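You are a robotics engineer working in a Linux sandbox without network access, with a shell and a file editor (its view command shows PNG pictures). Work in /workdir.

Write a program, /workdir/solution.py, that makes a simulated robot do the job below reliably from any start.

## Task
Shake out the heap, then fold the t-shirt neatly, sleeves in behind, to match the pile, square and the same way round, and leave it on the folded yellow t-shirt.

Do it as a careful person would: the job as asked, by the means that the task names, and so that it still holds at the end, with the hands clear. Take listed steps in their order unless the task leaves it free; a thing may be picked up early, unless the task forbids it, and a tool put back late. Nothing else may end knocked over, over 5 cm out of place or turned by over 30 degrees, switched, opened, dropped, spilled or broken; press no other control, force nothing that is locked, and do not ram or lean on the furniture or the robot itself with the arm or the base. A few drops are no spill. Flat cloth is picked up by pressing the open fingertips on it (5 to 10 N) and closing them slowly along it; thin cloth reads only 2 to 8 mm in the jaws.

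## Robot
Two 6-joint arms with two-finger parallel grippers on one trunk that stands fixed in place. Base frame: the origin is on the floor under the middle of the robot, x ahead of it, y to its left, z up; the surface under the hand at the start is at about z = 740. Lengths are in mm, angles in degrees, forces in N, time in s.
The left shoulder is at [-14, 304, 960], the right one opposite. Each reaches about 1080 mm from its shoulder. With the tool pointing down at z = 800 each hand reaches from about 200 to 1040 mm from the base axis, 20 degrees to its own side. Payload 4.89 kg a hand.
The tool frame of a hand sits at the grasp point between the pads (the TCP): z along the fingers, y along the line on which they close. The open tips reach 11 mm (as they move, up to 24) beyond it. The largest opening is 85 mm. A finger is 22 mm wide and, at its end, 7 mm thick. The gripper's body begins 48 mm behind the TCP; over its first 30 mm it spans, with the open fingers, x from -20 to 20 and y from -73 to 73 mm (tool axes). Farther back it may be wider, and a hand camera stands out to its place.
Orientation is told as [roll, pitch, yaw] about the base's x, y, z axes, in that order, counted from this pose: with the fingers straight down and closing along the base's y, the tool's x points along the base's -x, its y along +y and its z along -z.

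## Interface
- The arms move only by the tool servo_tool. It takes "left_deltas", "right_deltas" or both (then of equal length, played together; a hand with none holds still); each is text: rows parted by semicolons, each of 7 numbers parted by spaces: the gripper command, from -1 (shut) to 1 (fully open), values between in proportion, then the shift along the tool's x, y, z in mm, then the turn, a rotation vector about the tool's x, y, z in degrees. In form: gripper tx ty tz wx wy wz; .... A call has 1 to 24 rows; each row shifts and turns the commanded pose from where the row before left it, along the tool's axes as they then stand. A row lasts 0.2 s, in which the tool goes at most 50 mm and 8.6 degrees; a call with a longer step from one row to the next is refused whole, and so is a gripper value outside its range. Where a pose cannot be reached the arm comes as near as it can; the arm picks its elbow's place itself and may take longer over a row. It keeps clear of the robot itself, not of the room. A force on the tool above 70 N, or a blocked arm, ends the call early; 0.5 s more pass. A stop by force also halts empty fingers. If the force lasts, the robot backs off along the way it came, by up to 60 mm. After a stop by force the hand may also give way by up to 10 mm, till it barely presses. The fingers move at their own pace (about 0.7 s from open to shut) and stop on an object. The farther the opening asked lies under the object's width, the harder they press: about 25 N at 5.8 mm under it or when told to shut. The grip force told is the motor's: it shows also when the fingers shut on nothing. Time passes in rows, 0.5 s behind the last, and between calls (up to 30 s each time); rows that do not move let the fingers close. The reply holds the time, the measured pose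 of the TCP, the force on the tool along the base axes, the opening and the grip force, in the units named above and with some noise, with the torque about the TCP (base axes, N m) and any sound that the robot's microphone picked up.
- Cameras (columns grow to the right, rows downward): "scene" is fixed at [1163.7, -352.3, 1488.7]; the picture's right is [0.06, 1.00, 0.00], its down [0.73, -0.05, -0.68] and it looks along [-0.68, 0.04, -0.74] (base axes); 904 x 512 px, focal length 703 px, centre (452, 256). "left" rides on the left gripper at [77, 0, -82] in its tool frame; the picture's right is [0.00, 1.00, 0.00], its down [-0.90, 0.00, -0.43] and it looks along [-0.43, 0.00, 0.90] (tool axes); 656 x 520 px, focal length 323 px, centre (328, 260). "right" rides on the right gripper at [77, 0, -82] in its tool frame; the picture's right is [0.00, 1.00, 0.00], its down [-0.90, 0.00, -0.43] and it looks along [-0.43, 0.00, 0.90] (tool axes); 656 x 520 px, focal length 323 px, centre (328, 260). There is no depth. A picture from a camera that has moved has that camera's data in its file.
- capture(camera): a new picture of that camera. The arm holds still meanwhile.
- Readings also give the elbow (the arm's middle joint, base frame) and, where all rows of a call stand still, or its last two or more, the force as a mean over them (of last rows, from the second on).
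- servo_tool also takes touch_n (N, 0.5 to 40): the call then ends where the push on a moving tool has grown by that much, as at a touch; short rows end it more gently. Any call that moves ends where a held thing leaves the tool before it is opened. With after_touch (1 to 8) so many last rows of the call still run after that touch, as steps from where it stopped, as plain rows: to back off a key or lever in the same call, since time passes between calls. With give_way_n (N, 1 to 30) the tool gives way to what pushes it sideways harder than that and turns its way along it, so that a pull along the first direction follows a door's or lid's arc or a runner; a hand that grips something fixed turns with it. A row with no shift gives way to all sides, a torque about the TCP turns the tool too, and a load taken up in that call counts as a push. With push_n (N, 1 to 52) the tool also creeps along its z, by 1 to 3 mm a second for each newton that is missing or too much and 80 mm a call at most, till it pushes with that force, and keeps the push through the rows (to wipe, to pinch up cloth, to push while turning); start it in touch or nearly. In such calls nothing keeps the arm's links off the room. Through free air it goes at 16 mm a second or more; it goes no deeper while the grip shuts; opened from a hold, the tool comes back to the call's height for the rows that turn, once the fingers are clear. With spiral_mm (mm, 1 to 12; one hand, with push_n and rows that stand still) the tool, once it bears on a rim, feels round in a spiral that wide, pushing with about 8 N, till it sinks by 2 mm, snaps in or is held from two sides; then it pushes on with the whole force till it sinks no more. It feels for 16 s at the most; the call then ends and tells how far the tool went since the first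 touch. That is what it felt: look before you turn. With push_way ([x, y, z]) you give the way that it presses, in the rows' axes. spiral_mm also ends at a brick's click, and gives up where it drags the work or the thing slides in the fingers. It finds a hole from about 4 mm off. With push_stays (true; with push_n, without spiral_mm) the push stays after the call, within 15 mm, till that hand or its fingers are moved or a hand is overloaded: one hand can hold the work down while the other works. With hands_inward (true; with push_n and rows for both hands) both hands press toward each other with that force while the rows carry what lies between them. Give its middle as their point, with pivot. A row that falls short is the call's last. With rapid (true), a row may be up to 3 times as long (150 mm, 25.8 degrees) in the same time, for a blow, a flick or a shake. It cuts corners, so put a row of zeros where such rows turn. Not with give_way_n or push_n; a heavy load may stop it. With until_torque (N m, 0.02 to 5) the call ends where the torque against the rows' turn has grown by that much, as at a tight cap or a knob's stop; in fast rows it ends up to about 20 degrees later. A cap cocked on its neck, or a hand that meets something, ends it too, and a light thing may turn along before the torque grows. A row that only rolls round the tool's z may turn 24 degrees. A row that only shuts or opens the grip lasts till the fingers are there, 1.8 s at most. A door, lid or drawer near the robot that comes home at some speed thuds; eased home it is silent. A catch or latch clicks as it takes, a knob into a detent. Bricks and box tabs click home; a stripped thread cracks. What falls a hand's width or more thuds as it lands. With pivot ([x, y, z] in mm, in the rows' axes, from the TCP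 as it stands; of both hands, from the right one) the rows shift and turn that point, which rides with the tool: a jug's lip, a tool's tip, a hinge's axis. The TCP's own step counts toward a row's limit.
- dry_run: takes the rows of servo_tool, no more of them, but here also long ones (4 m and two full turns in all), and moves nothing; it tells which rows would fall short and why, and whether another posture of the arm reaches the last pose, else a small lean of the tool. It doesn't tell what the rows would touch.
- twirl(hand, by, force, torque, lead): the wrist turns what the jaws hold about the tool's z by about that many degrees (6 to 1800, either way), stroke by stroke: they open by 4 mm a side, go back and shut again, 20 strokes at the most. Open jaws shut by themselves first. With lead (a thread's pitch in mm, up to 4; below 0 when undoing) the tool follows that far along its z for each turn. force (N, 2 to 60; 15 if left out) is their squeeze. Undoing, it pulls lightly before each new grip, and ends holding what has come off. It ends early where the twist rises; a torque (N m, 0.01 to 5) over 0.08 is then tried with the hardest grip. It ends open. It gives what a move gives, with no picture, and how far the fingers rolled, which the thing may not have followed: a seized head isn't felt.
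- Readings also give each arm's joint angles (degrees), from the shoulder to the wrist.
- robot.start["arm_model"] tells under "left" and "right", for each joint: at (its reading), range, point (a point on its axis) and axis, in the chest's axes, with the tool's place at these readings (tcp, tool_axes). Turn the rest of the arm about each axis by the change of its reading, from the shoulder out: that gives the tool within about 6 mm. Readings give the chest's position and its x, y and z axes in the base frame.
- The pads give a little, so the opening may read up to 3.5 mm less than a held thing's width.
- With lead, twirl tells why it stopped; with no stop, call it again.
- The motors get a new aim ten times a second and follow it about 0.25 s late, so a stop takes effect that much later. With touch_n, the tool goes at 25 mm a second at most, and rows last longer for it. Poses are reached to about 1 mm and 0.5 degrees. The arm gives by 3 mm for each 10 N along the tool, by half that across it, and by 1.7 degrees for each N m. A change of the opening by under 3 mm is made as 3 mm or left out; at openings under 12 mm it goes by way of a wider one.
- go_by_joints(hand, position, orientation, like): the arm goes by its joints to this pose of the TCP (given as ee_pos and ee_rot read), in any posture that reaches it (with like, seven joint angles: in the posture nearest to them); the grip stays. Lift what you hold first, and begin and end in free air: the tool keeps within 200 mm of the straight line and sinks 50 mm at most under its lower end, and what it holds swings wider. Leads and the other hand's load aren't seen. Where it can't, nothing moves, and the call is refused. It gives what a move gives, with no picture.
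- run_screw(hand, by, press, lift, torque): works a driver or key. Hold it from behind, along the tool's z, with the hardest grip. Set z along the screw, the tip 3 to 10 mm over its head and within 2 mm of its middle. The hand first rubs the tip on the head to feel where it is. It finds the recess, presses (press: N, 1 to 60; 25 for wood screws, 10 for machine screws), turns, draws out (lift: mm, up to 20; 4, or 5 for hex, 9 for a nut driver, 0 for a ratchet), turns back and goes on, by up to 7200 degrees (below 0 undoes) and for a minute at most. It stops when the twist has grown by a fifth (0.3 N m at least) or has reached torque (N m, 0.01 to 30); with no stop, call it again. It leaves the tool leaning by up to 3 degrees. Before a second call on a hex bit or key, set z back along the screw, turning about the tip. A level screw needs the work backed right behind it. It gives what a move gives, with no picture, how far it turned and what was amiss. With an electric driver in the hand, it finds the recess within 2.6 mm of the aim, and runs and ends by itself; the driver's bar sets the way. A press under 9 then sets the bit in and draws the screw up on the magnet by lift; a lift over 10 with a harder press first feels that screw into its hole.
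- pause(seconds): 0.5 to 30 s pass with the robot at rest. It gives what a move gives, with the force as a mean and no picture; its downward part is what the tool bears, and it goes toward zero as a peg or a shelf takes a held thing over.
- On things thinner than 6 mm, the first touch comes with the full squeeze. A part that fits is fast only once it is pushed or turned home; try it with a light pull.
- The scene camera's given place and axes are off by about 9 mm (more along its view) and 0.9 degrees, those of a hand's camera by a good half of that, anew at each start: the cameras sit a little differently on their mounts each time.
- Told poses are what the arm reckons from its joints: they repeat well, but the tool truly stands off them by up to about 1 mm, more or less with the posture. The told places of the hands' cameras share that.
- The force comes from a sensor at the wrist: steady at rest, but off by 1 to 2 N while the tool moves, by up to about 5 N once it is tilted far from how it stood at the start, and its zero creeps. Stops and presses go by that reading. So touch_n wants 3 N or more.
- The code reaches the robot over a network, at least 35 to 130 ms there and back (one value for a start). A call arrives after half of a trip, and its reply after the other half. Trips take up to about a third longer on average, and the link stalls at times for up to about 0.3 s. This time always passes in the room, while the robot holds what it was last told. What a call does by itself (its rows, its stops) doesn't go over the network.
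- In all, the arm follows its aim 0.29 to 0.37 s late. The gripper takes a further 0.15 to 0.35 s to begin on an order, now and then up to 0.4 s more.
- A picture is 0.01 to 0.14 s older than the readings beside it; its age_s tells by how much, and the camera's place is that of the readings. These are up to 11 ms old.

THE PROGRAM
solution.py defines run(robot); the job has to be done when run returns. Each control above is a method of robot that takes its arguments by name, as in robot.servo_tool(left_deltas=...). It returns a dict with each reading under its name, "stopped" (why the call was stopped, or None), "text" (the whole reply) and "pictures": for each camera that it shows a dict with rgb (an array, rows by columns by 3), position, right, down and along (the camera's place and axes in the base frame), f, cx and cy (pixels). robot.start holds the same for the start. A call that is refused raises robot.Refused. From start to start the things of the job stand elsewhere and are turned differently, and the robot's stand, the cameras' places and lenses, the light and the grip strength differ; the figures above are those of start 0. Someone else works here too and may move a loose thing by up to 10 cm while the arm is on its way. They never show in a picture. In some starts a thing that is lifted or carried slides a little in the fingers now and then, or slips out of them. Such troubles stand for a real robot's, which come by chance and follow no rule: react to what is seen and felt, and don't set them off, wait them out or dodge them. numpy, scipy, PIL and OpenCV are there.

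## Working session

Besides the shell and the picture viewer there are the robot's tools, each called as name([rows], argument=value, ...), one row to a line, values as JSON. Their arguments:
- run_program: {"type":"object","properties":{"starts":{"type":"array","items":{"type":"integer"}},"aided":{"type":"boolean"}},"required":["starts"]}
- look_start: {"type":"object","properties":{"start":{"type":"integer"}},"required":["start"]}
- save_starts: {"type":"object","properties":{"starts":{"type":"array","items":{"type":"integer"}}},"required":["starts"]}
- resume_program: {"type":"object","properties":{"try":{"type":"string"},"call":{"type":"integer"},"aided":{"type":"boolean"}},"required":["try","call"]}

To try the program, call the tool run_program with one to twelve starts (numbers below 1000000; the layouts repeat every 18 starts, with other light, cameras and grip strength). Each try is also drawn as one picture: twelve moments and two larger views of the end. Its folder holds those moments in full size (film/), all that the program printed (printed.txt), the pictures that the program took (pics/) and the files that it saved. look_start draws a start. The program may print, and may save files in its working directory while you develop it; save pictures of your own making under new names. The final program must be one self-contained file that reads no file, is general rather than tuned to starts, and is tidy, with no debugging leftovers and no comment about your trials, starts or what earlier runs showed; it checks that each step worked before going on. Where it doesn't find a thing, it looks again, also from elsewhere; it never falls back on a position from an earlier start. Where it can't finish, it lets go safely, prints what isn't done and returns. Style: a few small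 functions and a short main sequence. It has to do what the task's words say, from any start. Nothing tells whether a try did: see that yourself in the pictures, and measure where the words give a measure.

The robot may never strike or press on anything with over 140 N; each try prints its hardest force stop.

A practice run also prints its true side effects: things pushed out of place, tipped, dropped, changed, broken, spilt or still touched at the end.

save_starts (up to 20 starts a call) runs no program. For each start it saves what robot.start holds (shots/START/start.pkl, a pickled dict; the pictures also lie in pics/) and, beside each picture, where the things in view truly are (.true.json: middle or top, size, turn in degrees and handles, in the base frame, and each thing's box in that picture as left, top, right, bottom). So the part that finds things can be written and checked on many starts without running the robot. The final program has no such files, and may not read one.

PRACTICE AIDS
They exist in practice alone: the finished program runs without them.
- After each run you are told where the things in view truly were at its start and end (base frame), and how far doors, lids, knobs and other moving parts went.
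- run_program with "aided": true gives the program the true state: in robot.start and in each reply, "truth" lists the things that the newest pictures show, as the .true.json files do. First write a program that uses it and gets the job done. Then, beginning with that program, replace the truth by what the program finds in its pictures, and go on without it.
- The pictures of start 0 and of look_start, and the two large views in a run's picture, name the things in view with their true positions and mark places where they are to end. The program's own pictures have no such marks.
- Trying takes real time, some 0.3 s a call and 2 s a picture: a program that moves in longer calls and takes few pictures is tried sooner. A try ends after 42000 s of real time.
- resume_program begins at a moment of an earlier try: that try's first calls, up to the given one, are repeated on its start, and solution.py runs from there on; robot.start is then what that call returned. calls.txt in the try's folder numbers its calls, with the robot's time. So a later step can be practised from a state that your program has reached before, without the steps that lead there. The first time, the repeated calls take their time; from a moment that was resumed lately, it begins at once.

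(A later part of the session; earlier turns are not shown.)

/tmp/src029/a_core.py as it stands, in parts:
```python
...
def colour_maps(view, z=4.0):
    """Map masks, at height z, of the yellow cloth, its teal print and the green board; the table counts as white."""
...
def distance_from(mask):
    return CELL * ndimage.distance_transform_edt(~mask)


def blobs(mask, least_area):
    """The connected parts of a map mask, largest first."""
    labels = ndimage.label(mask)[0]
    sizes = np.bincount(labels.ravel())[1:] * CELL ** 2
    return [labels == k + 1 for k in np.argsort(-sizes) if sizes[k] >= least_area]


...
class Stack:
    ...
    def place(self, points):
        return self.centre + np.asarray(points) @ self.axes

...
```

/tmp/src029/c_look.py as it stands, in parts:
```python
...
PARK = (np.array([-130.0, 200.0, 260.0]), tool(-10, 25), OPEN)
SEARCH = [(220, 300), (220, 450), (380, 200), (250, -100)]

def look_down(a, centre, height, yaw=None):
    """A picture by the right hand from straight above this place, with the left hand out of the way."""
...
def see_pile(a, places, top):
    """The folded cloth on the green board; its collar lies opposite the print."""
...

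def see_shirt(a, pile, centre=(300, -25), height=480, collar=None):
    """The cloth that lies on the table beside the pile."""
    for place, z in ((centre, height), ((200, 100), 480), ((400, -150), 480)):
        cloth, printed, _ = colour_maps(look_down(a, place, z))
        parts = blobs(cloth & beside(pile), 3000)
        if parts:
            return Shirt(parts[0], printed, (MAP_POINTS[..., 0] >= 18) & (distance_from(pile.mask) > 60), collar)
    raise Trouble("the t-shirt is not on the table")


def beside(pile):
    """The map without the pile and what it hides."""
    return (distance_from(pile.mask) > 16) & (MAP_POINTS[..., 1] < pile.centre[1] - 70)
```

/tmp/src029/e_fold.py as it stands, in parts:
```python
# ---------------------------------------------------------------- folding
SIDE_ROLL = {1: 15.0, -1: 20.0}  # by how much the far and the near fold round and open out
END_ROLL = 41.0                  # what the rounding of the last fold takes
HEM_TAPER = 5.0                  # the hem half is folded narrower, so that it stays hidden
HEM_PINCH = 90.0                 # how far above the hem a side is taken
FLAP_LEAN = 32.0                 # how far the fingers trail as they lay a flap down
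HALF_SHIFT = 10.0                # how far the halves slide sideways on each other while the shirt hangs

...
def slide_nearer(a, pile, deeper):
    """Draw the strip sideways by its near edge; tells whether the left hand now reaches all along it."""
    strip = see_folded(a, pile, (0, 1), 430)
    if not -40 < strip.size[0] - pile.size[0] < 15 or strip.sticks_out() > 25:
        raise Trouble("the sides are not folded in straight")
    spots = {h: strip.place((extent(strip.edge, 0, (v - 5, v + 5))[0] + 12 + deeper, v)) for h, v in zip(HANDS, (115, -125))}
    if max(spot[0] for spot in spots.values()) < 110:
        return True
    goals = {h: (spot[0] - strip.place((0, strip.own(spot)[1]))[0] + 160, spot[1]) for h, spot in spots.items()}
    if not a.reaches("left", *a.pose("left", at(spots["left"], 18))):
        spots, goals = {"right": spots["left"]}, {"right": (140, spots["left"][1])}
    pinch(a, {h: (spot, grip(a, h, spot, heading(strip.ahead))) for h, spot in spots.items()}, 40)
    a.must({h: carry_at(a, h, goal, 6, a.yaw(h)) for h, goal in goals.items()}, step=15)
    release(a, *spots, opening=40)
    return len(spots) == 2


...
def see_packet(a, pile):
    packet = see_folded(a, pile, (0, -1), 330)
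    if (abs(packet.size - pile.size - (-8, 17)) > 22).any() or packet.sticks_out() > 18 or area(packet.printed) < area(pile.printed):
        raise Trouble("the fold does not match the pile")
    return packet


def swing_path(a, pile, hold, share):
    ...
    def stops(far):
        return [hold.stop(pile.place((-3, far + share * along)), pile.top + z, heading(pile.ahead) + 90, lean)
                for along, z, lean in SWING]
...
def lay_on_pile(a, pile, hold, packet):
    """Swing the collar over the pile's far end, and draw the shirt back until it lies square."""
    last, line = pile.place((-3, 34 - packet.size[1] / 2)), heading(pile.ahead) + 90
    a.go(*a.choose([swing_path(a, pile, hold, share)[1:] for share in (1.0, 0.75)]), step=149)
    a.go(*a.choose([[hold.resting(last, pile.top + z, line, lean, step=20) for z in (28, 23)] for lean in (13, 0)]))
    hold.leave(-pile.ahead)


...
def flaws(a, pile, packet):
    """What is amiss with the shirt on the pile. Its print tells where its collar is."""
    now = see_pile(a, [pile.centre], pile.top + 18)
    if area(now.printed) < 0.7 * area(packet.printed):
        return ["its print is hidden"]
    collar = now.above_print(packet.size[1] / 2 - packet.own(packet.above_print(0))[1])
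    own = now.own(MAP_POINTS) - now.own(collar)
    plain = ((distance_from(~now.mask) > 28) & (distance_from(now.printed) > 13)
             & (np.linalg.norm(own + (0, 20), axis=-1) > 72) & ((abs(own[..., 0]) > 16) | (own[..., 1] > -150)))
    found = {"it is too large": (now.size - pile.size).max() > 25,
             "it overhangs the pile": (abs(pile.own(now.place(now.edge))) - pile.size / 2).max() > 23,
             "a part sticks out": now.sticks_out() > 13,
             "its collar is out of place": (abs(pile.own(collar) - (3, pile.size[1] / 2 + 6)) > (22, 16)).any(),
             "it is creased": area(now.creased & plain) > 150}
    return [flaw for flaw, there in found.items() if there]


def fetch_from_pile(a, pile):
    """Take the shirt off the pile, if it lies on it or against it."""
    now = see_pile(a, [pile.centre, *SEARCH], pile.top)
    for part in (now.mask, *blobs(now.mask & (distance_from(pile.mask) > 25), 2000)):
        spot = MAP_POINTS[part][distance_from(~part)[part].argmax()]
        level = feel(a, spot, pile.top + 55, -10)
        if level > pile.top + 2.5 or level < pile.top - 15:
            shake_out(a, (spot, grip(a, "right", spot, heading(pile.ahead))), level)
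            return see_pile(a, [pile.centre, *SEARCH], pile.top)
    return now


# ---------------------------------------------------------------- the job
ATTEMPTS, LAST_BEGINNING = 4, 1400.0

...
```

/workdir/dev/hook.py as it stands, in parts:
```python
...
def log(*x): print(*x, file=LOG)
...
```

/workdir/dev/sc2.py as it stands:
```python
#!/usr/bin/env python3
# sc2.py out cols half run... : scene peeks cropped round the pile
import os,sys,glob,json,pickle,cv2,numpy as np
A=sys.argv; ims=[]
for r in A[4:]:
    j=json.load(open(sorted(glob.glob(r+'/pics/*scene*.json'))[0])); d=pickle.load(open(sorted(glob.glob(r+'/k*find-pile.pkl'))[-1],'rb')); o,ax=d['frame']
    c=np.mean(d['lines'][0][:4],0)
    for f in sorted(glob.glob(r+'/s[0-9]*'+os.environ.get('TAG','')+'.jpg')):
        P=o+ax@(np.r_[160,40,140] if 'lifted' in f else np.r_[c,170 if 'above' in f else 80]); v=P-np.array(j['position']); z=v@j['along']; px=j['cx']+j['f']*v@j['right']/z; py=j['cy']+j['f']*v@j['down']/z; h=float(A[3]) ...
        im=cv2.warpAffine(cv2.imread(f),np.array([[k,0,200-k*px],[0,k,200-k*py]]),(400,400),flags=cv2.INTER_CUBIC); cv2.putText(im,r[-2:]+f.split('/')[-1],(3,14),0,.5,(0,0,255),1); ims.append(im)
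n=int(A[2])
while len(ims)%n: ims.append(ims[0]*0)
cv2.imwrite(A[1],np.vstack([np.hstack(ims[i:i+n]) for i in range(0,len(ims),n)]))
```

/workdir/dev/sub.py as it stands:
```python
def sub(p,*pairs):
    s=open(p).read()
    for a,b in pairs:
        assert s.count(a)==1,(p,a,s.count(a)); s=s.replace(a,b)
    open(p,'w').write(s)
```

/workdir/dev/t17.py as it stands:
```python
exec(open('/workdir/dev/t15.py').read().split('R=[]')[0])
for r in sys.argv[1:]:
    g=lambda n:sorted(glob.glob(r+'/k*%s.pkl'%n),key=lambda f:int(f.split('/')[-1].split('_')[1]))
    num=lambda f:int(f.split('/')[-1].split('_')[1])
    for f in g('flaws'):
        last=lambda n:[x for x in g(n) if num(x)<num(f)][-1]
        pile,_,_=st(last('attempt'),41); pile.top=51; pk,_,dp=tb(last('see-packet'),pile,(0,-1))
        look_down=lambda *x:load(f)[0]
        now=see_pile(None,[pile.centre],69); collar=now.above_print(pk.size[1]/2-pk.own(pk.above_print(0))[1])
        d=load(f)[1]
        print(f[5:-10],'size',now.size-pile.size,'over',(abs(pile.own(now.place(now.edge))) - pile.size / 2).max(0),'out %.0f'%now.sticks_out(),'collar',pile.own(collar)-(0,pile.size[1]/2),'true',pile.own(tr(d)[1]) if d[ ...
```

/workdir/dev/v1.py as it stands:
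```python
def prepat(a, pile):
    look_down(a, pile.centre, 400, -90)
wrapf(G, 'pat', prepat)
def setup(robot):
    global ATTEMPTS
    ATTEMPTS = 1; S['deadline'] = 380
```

View /workdir/dev/v.png

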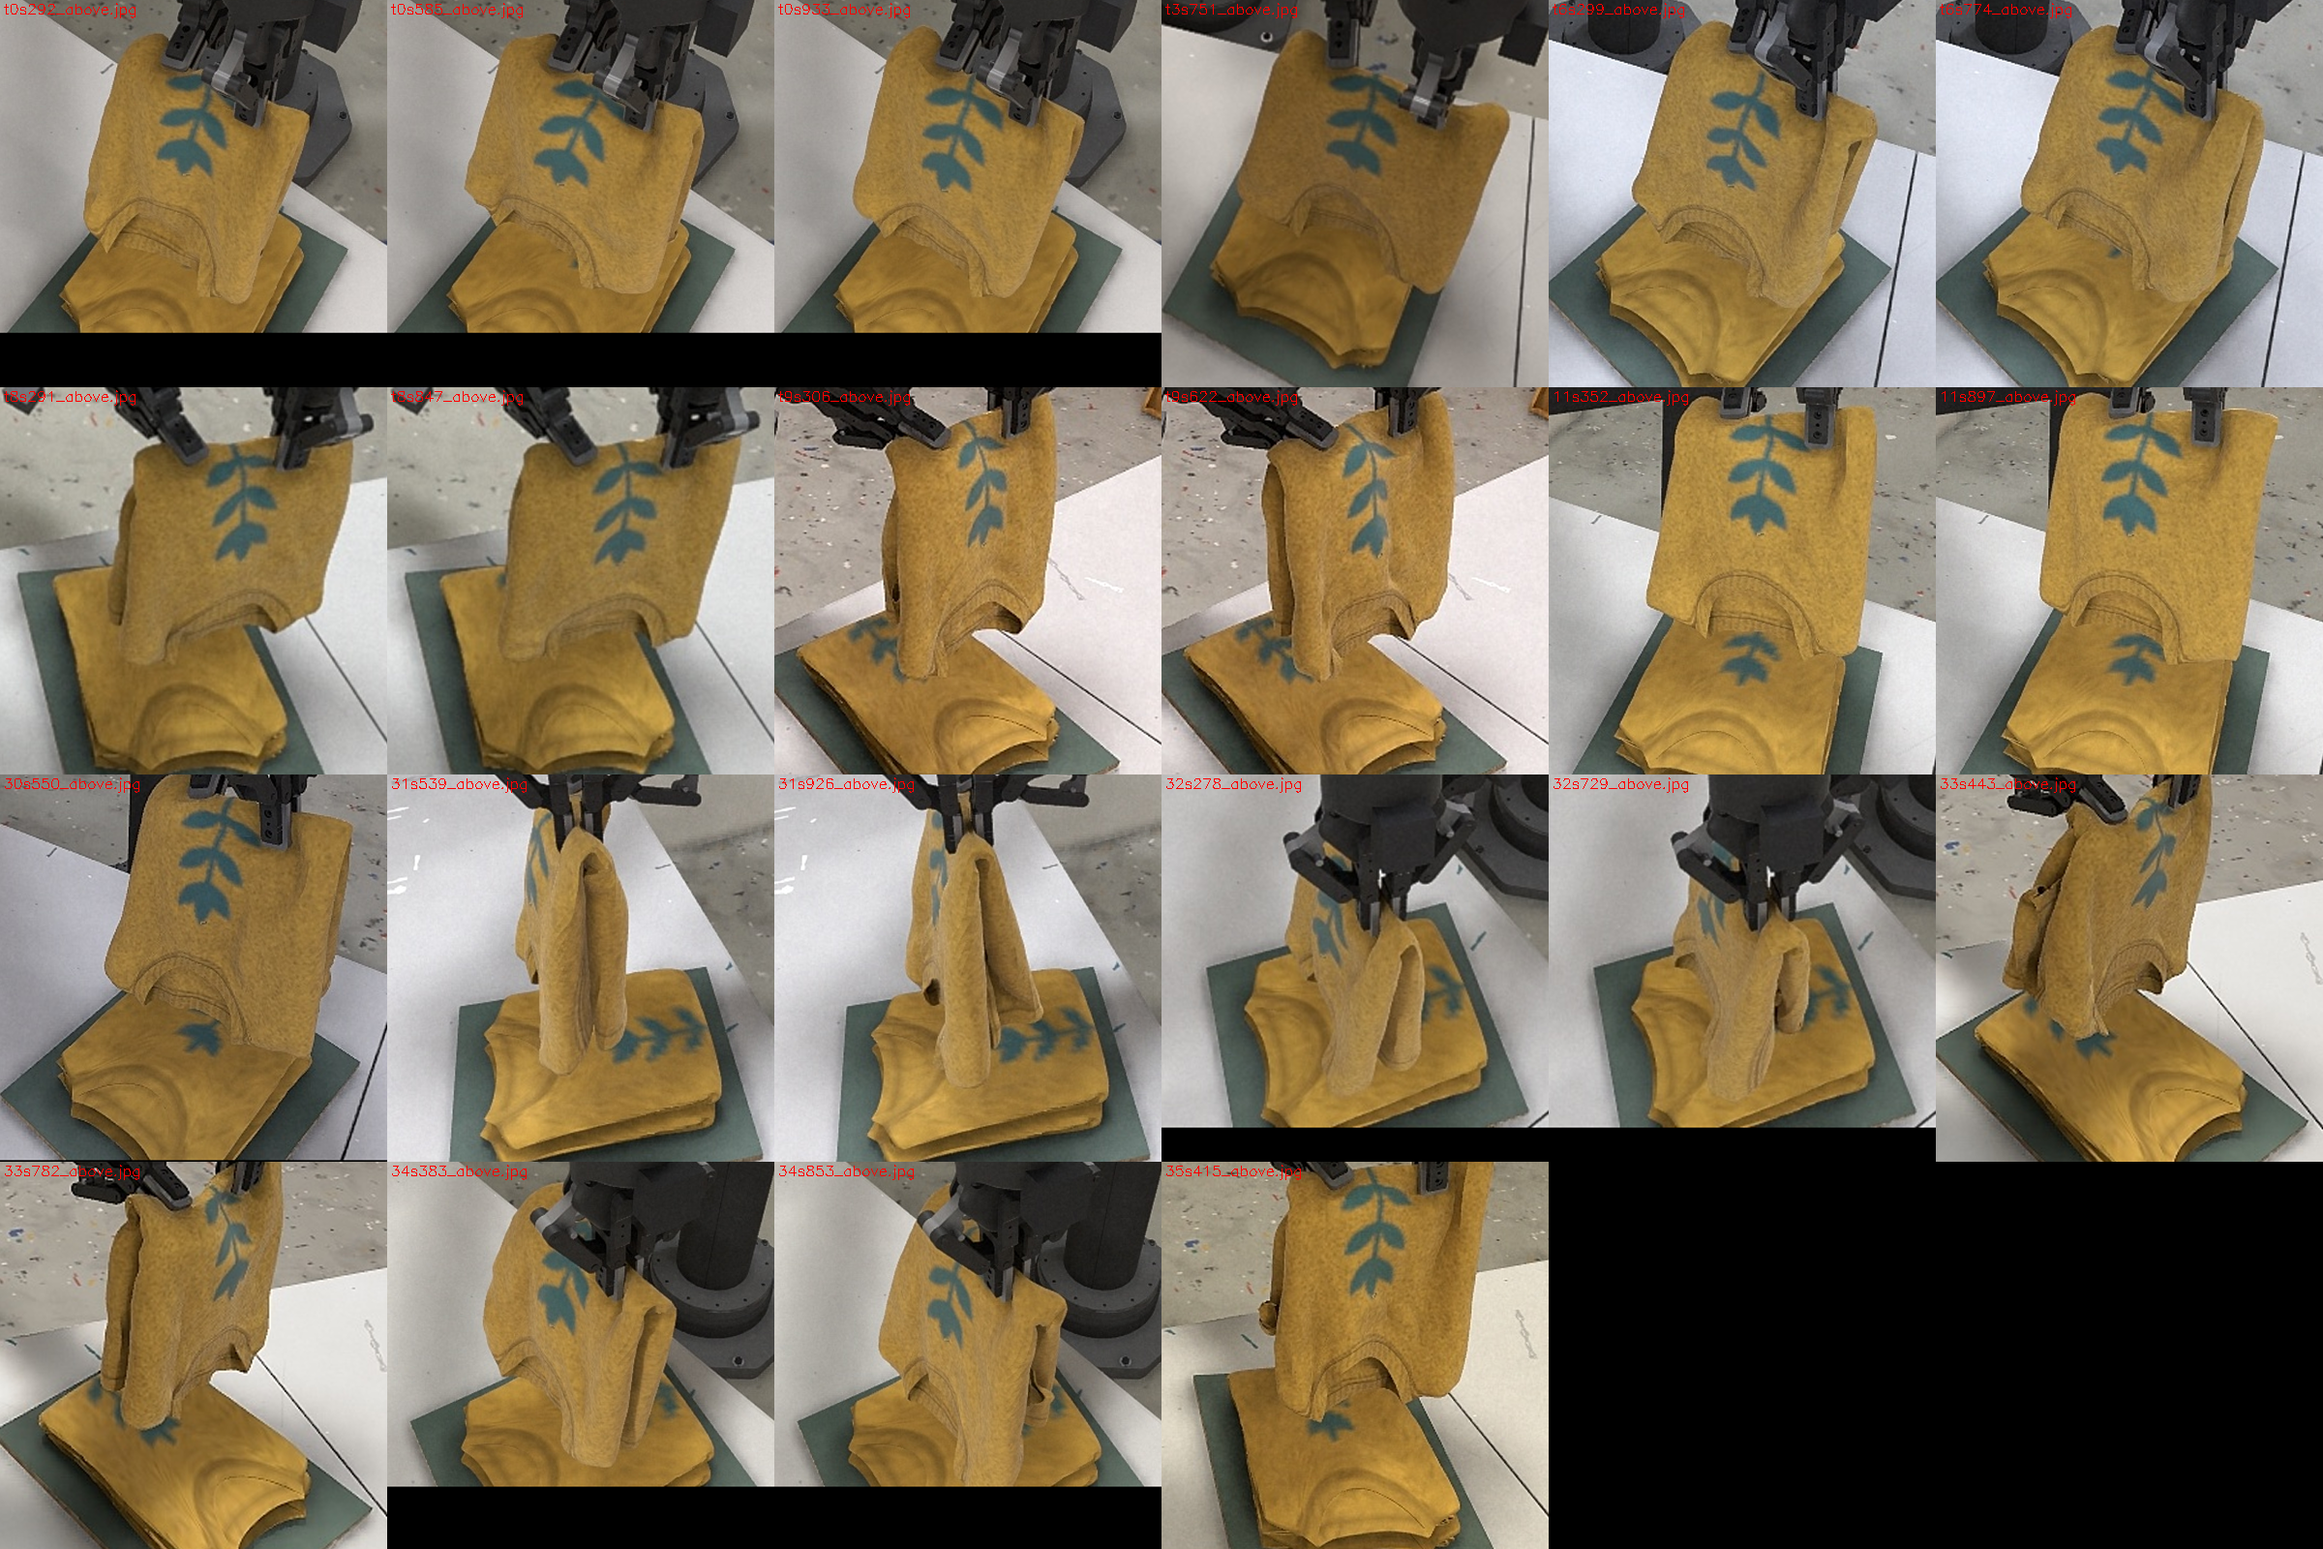

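```bash
cd /workdir; cat > dev/t20.py <<'EOF'
import re,sys,glob,numpy as np
np.set_printoptions(precision=2,suppress=True,linewidth=200)
R=[]
for r in sys.argv[1:]:
    L=open(r+'/log.txt').read().split('\n'); cur={}
    for i,l in enumerate(L):
        t=l.split(' ')[0]
        if t in('above','landed','rest','done'):
            m=[x for x in L[i+1:i+3] if 'ONPILE' in x]
            if m and 'TRUE' in L[i+1]:
                c=np.array(eval(re.search(r'corners (.*) thick',m[0]).group(1))); n=eval(re.search(r'neck (\[.*?\])',m[0]).group(1)); s=np.array(eval(re.search(r'slv (.*) neck',m[0]).group(1)))
                cur[t]=(np.ptp(c[:,1]),n[0]+max(0,-n[2])*0.6,s[1,1]-s[0,1],n[1])
            if t=='done':
                row=[x for k in('above','landed','rest','done') for x in cur.get(k,(np.nan,)*4)]; R.append(row); print(r[5:].ljust(12),'  | '.join(' '.join('%4.0f'%x for x in row[k:k+4]) for k in (0,4,8,12))); cur={}
R=np.array(R); print(np.nanmean(R,0))
print([round(np.ma.corrcoef(np.ma.masked_invalid(R[:,k]),np.ma.masked_invalid(R[:,12]))[0,1],2) for k in range(16)])
EOF
python3 dev/t20.py $(ls -dv runs/02[89]_*);  python3 dev/t20.py $(ls -dv runs/024_*); TAG=landed python3 dev/sc2.py dev/v.png 6 150 $(ls -dv runs/029_*)
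```

```text
028_start18   200   28   77  -44  |  211  156   68  -35  |  178  102   77  -30  |  178  102   77  -30
028_start19   179    9  103  -19  |  189  127  105  -12  |  199  101  103   -7  |  202  101  102   -7
028_start20   nan  nan  nan  nan  |  nan  nan  nan  nan  |  208  100   50    3  |  209  101   51    2
028_start21   195   31  133   -4  |  nan  nan  nan  nan  |  178  100  134    0  |  182  102  133   -2
028_start22   160   31  109   -2  |  191  144   98   13  |  191   97   92   15  |  190   98   92   14
028_start23   188   12  135  -25  |  nan  nan  nan  nan  |  nan  nan  nan  nan  |  214  107  129  -11
028_start24   186   19  137   -3  |  nan  nan  nan  nan  |  202   99  123   -7  |  201   99  124  -10
028_start25   nan  nan  nan  nan  |  178  168   95   12  |  189  102   97   11  |  199  101   99   12
028_start27   181   24    4    8  |  191  176    3    2  |  203  107    5    7  |  205  107    6    7
028_start28   187   19  104  -14  |  nan  nan  nan  nan  |  217   99  106   -9  |  195   98  105  -10
028_start29   190   -1   79  -38  |  191  120   60  -35  |  182   95   56  -32  |  185   95   55  -32
029_start0    163   36   13   -4  |  nan  nan  nan  nan  |  176  100   15   11  |  176  100   15   11
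029_start0    185   26   48  -15  |  nan  nan  nan  nan  |  217   97   38    0  |  218   97   38   -1
029_start0    172   27   38  -13  |  nan  nan  nan  nan  |  198  105   20    1  |  200  105   18    0
029_start3    189   21   45   19  |  nan  nan  nan  nan  |  199   92   51   17  |  200   95   48   14
029_start6    178   25   52    9  |  nan  nan  nan  nan  |  200  119   34    7  |  201  120   35    7
029_start6    168   25  125    6  |  nan  nan  nan  nan  |  185  104  107    4  |  188  106  108    4
029_start8    171   25  -25   15  |  180  147  -22   13  |  186   84  -26   15  |  188   86  -27   13
029_start8    166   20   -6   17  |  172  157   -4   16  |  194   98   -7   13  |  197   99   -7   13
029_start9    163   29   22   -3  |  162  171   33   -2  |  183   99   33    0  |  186   99   33    0
029_start9    189   33   72    4  |  172  176   52    3  |  195  102   57    2  |  199  103   58    2
029_start11   180   -7  -52   10  |  196  128  -27   16  |  221  100  -29   19  |  220  100  -31   18
029_start11   179   -8   94   -5  |  189  134   92  -19  |  204  106   90  -11  |  205  106   91  -11
029_start30   193    2   62    3  |  196  134   65   -6  |  205   99   62    0  |  206   99   62   -2
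029_start31   181   23  -26    7  |  202  164  -23    7  |  208  100  -30    9  |  209  100  -30    8
029_start31   nan  nan  nan  nan  |  163  172   58   21  |  186   98   58   18  |  192   99   60   18
029_start32   166   23   43   17  |  186  146   40   19  |  182   94   41   20  |  188   97   41   19
029_start32   162   31   77    1  |  172  142   76  -10  |  192   98   87   -2  |  194   99   95   -4
029_start33   173   -9  139  -18  |  182  129  141    0  |  205  105  138    9  |  199  105  139   11
029_start33   179    2    8    3  |  207  127   27   10  |  208  103   25   19  |  210  102   27   18
029_start34   nan  nan  nan  nan  |  nan  nan  nan  nan  |  162   84   21    4  |  169   92   20    5
029_start34   nan  nan  nan  nan  |  nan  nan  nan  nan  |  207  103   53   21  |  208  103   51   22
029_start35   166    1  128   -1  |  163  139  104    4  |  165  104  109    4  |  170  104  109    1
[178.18  17.75  62.07  -3.18 184.65 147.94  52.05   0.85 194.53  99.86  55.94   4.09 196.45 100.81  58.36   3.  ]
[np.float64(0.28), np.float64(-0.32), np.float64(-0.27), np.float64(0.14), np.float64(0.41), np.float64(-0.11), np.float64(-0.34), np.float64(0.25), np.float64(0.94), np.float64(0.31), np.float64(-0.24), np.float64(0.24), np.float64(1.0), np.float64(0.26), np.float64(-0.16), np.float64(0.18)]
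024_start0    nan  nan  nan  nan  |  nan  nan  nan  nan  |  178   86   28    7  |  180   86   29    8
024_start1    nan  nan  nan  nan  |  nan  nan  nan  nan  |  179   74   27  -13  |  178   74   27  -13
024_start3    nan  nan  nan  nan  |  nan  nan  nan  nan  |  179   84   -3  -12  |  179   85   -2  -12
024_start4    199   68   59  -22  |  193   98   59  -16  |  204   83   61  -11  |  204   84   61  -10
024_start5    199   30   98  -16  |  nan  nan  nan  nan  |  nan  nan  nan  nan  |  196   57   69  -16
024_start12   199   42   16    5  |  nan  nan  nan  nan  |  198   70   30    1  |  199   70   30    1
024_start13   187   78  116   10  |  nan  nan  nan  nan  |  186  102   86   14  |  192  102   86   14
024_start14   nan  nan  nan  nan  |  nan  nan  nan  nan  |  169   85   98  -19  |  180   84   98  -20
[196.    54.5   72.25  -5.75 193.    98.    59.   -16.   184.71  83.43  46.71  -4.71 188.5   80.25  49.75  -6.  ]Traceback (most recent call last):
  File "/workdir/dev/t20.py", line 16, in <module>
    print([round(np.ma.corrcoef(np.ma.masked_invalid(R[:,k]),np.ma.masked_invalid(R[:,12]))[0,1],2) for k in range(16)])
           ~~~~~^^^^^^^^^^^^^^^^^^^^^^^^^^^^^^^^^^^^^^^^^^^^^^^^^^^^^^^^^^^^^^^^^^^^^^^^^^^^^^^^^^^
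TypeError: type MaskedConstant doesn't define __round__ method
```

View /workdir/dev/v.png

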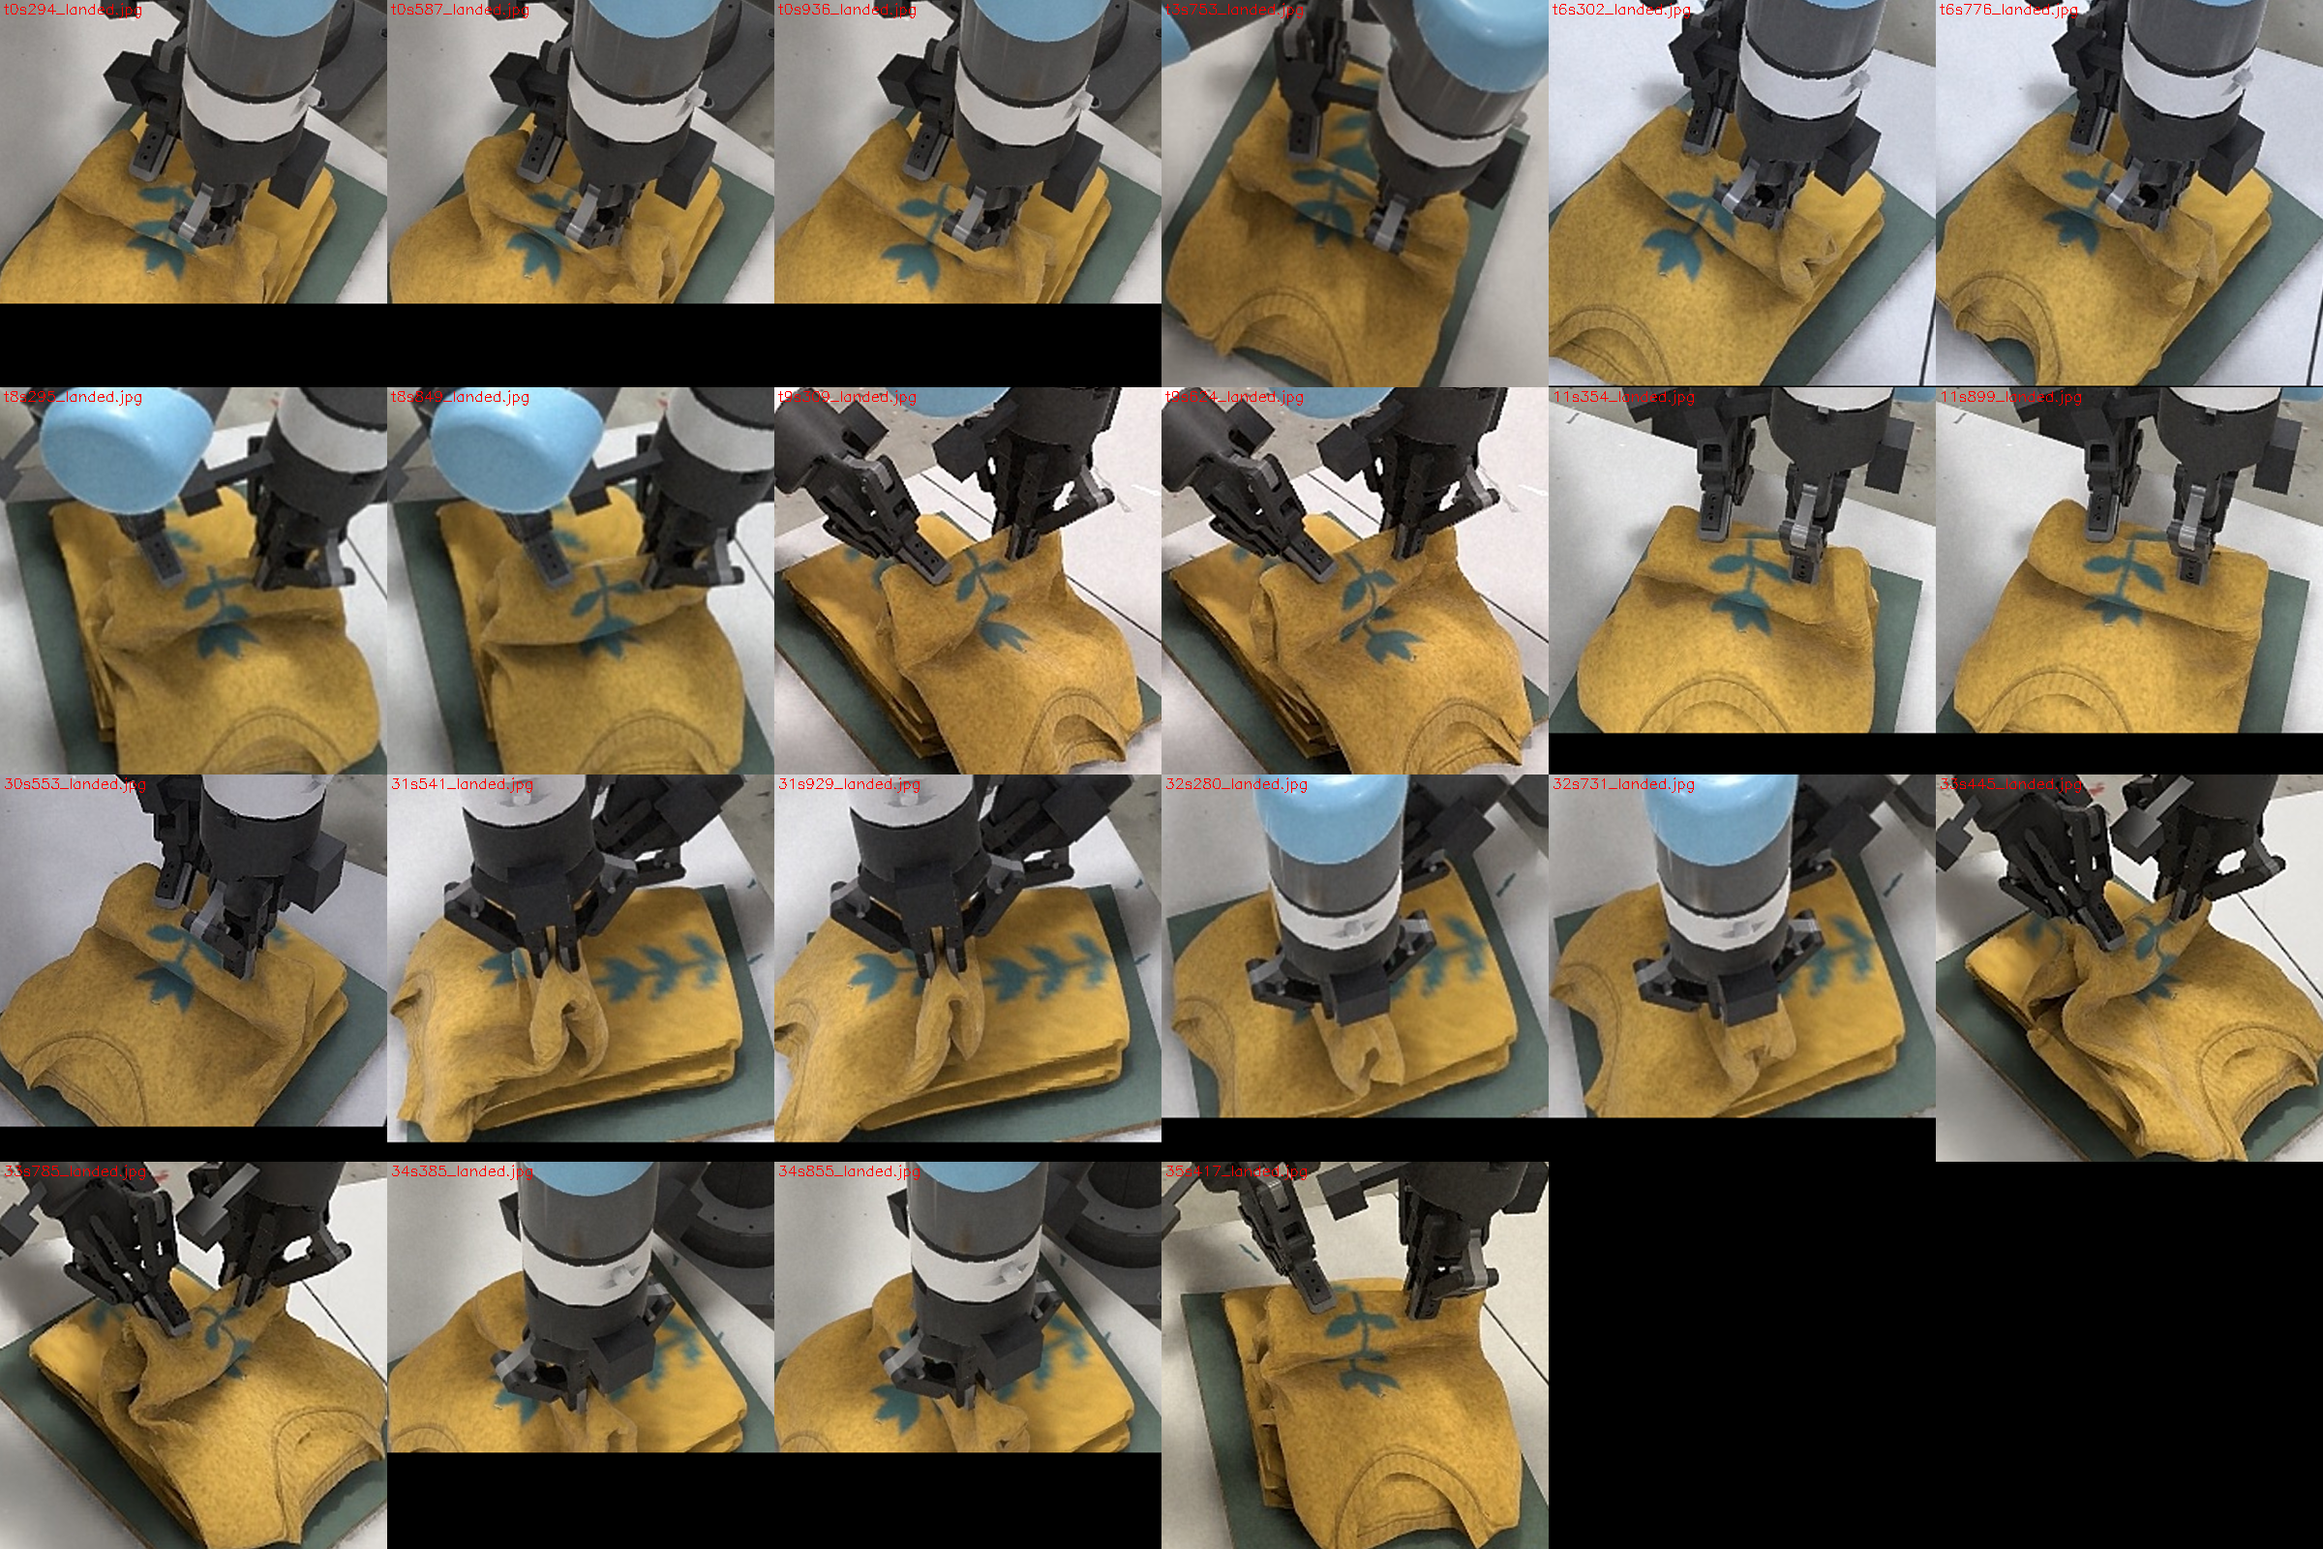

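```bash
cd /workdir; cat > /tmp/e.py <<'EOF'
exec(open('dev/sub.py').read())
sub('src/e_fold.py',
("{1: 15.0, -1: 20.0}","{1: 16.0, -1: 23.0}"),
("END_ROLL = 41.0","END_ROLL = 38.0"),
("HEM_TAPER = 5.0","HEM_TAPER = 9.0"),
("HEM_PINCH = 90.0","HEM_PINCH = 86.0"),
("HALF_SHIFT = 10.0 ","HALF_SHIFT = 8.0  "),
("(-8, 17)","(-16, 14)"),
("if not -40 < strip.size[0]","if not -45 < strip.size[0]"),
("pile.place((-3, far + share * along))","pile.place((-2, far + share * along))"),
("pile.place((-3, 34 - packet.size[1] / 2))","pile.place((-2, 35 - packet.size[1] / 2))"),
("(now.size - pile.size).max() > 25","(np.ptp(now.edge, axis=0) - np.ptp(pile.edge, axis=0)).max() > 23"),
("(3, pile.size[1] / 2 + 6)","(5, pile.size[1] / 2 + 6)"),
('''    now = see_pile(a, [pile.centre, *SEARCH], pile.top)
    for part in''','''    on_table = blobs(colour_maps(look_down(a, *OVERVIEW))[0] & beside(pile), 20000)
    now = see_pile(a, [pile.centre, *SEARCH], pile.top)
    if on_table and distance_from(now.mask)[on_table[0]].min() > 25:
        return now
    for part in'''),
("level > pile.top + 2.5","level > pile.top + 5"),
("ATTEMPTS, LAST_BEGINNING = 4, 1400.0","ATTEMPTS = 5\nLAST_BEGINNING = 1600.0  # no attempt is begun later than this"))
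sub('src/c_look.py',
("SEARCH = [(220, 300), (220, 450), (380, 200), (250, -100)]","OVERVIEW = ((300, -25), 480)  # over which place, and how high, the camera sees all of the free table\nSEARCH = [(220, 300), (220, 450), (380, 200), (250, -100)]  # the places over which the pile is looked for"),
("def see_shirt(a, pile, centre=(300, -25), height=480, collar=None):","def see_shirt(a, pile, centre=OVERVIEW[0], height=OVERVIEW[1], collar=None):"))
EOF
python3 /tmp/e.py; python3 dev/t17.py $(ls -dv runs/029_*) | sed 's/size.*true//'; dev/b.sh dev/hook.py dev/v1.py; python3 dev/fake.py 0 4 8 12 | tail; dev/b.sh dev/hook.py; python3 dev/fake.py 4; grep -A25 FLAWS log.txt dev/log.txt /tmp/log.txt 2>/dev/null | cut -c1-150 | head -30; tail -8 dev/fake.py; ls runs/029_start0/pics | head; ls runs/029_start0/film; cat runs/029_start0/pics/$(ls runs/029_start0/pics | grep json | tail -1)
```

```text
029_start0/k324_27  [-14. 107.] []
029_start0/k617_46  [ -1. 104.] ['it is too large']
029_start0/k966_68  [ -4. 112.] ['it overhangs the pile']
029_start3/k785_47  [-16.  99.] ['it is too large']
029_start6/k333_27  [ -9. 121.] ['it is too large', 'it overhangs the pile', 'its collar is out of place']
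029_start6/k807_54  [ -7. 110.] []
029_start8/k326_26  [-16.  91.] []
029_start8/k881_56  [-17. 104.] ['it is too large']
029_start9/k341_27  [ -1. 103.] []
029_start9/k656_47  [ -3. 108.] []
029_start11/k385_29  [-22. 105.] ['it is too large', 'it overhangs the pile']
029_start11/k930_58  [  8. 111.] []
029_start30/k584_37  [ -1. 105.] ['it is too large']
029_start31/k571_38  [-10. 104.] ['it is too large']
029_start31/k960_61  [-20. 104.] ['its collar is out of place']
029_start32/k311_26  [-22. 102.] []
029_start32/k764_53  [  0. 104.] []
029_start33/k478_33  [-11. 113.] ['it is too large', 'it overhangs the pile']
029_start33/k815_54  [-18. 109.] ['it is too large']
029_start34/k415_31  [-10.  97.] []
029_start34/k885_57  [-25. 108.] ['it is too large']
029_start35/k449_31  [ -2. 111.] []
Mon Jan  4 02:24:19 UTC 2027
== 0
The t-shirt is not neatly folded on the pile: its collar is out of place
== 4
The t-shirt is not neatly folded on the pile: its collar is out of place
== 8
The t-shirt is not neatly folded on the pile: its collar is out of place
== 12
The t-shirt is not neatly folded on the pile: its collar is out of place
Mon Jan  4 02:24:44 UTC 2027
== 4
EXC IndexError('list index out of range')
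            if sh[1] is not None: cv2.circle(m,tuple(int(v) for v in np.array(sh[1])+500),20,2,-1)
            mm=cv2.remap(m,np.float32(x+500),np.float32(y+500),cv2.INTER_NEAREST); im[mm==1]=(200,160,70); im[mm==2]=(60,120,120); pic['rgb']=im
        B=lambda x,y:list(uv(y,x+587,741))
        s.st['truth']=[dict(name='printed',own_corners=[B(90,20),B(300,-20),B(100,-30),B(310,30)],neck=B(200,90),lies_open=.5,top_z=760),dict(name='folded',centre=B(*PILES[s.n//4][:2]),yaw=PILES[s.n//4][2]-135)]
        return dict(truth=s.st['truth'],text='',stopped=None,pictures={camera:pic})
if __name__=='__main__':
    import os; os.makedirs('/tmp/fk',exist_ok=True); os.chdir('/tmp/fk'); g={}; exec(open('/workdir/solution.py').read(),g)
    for st in sys.argv[1:]: print('==',st); g['run'](Fake(int(st)))
000_left.json
000_left.png
000_right.json
000_right.png
000_scene.json
000_scene.png
002_right.json
002_right.png
003_right.json
003_right.png
00_0s.png
01_53s.png
02_106s.png
03_171s.png
04_268s.png
05_343s.png
06_478s.png
07_588s.png
08_650s.png
09_801s.png
10_936s.png
11_971s.png
{"position": [798.9, -184.4, 1215.8], "right": [0.7067, -0.7076, 0.0031], "down": [-0.6853, -0.6833, 0.252], "along": [-0.1763, -0.1803, -0.9677], "f": 323.0, "cx": 328.0, "cy": 260.0, "age_s": 0.039}
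```

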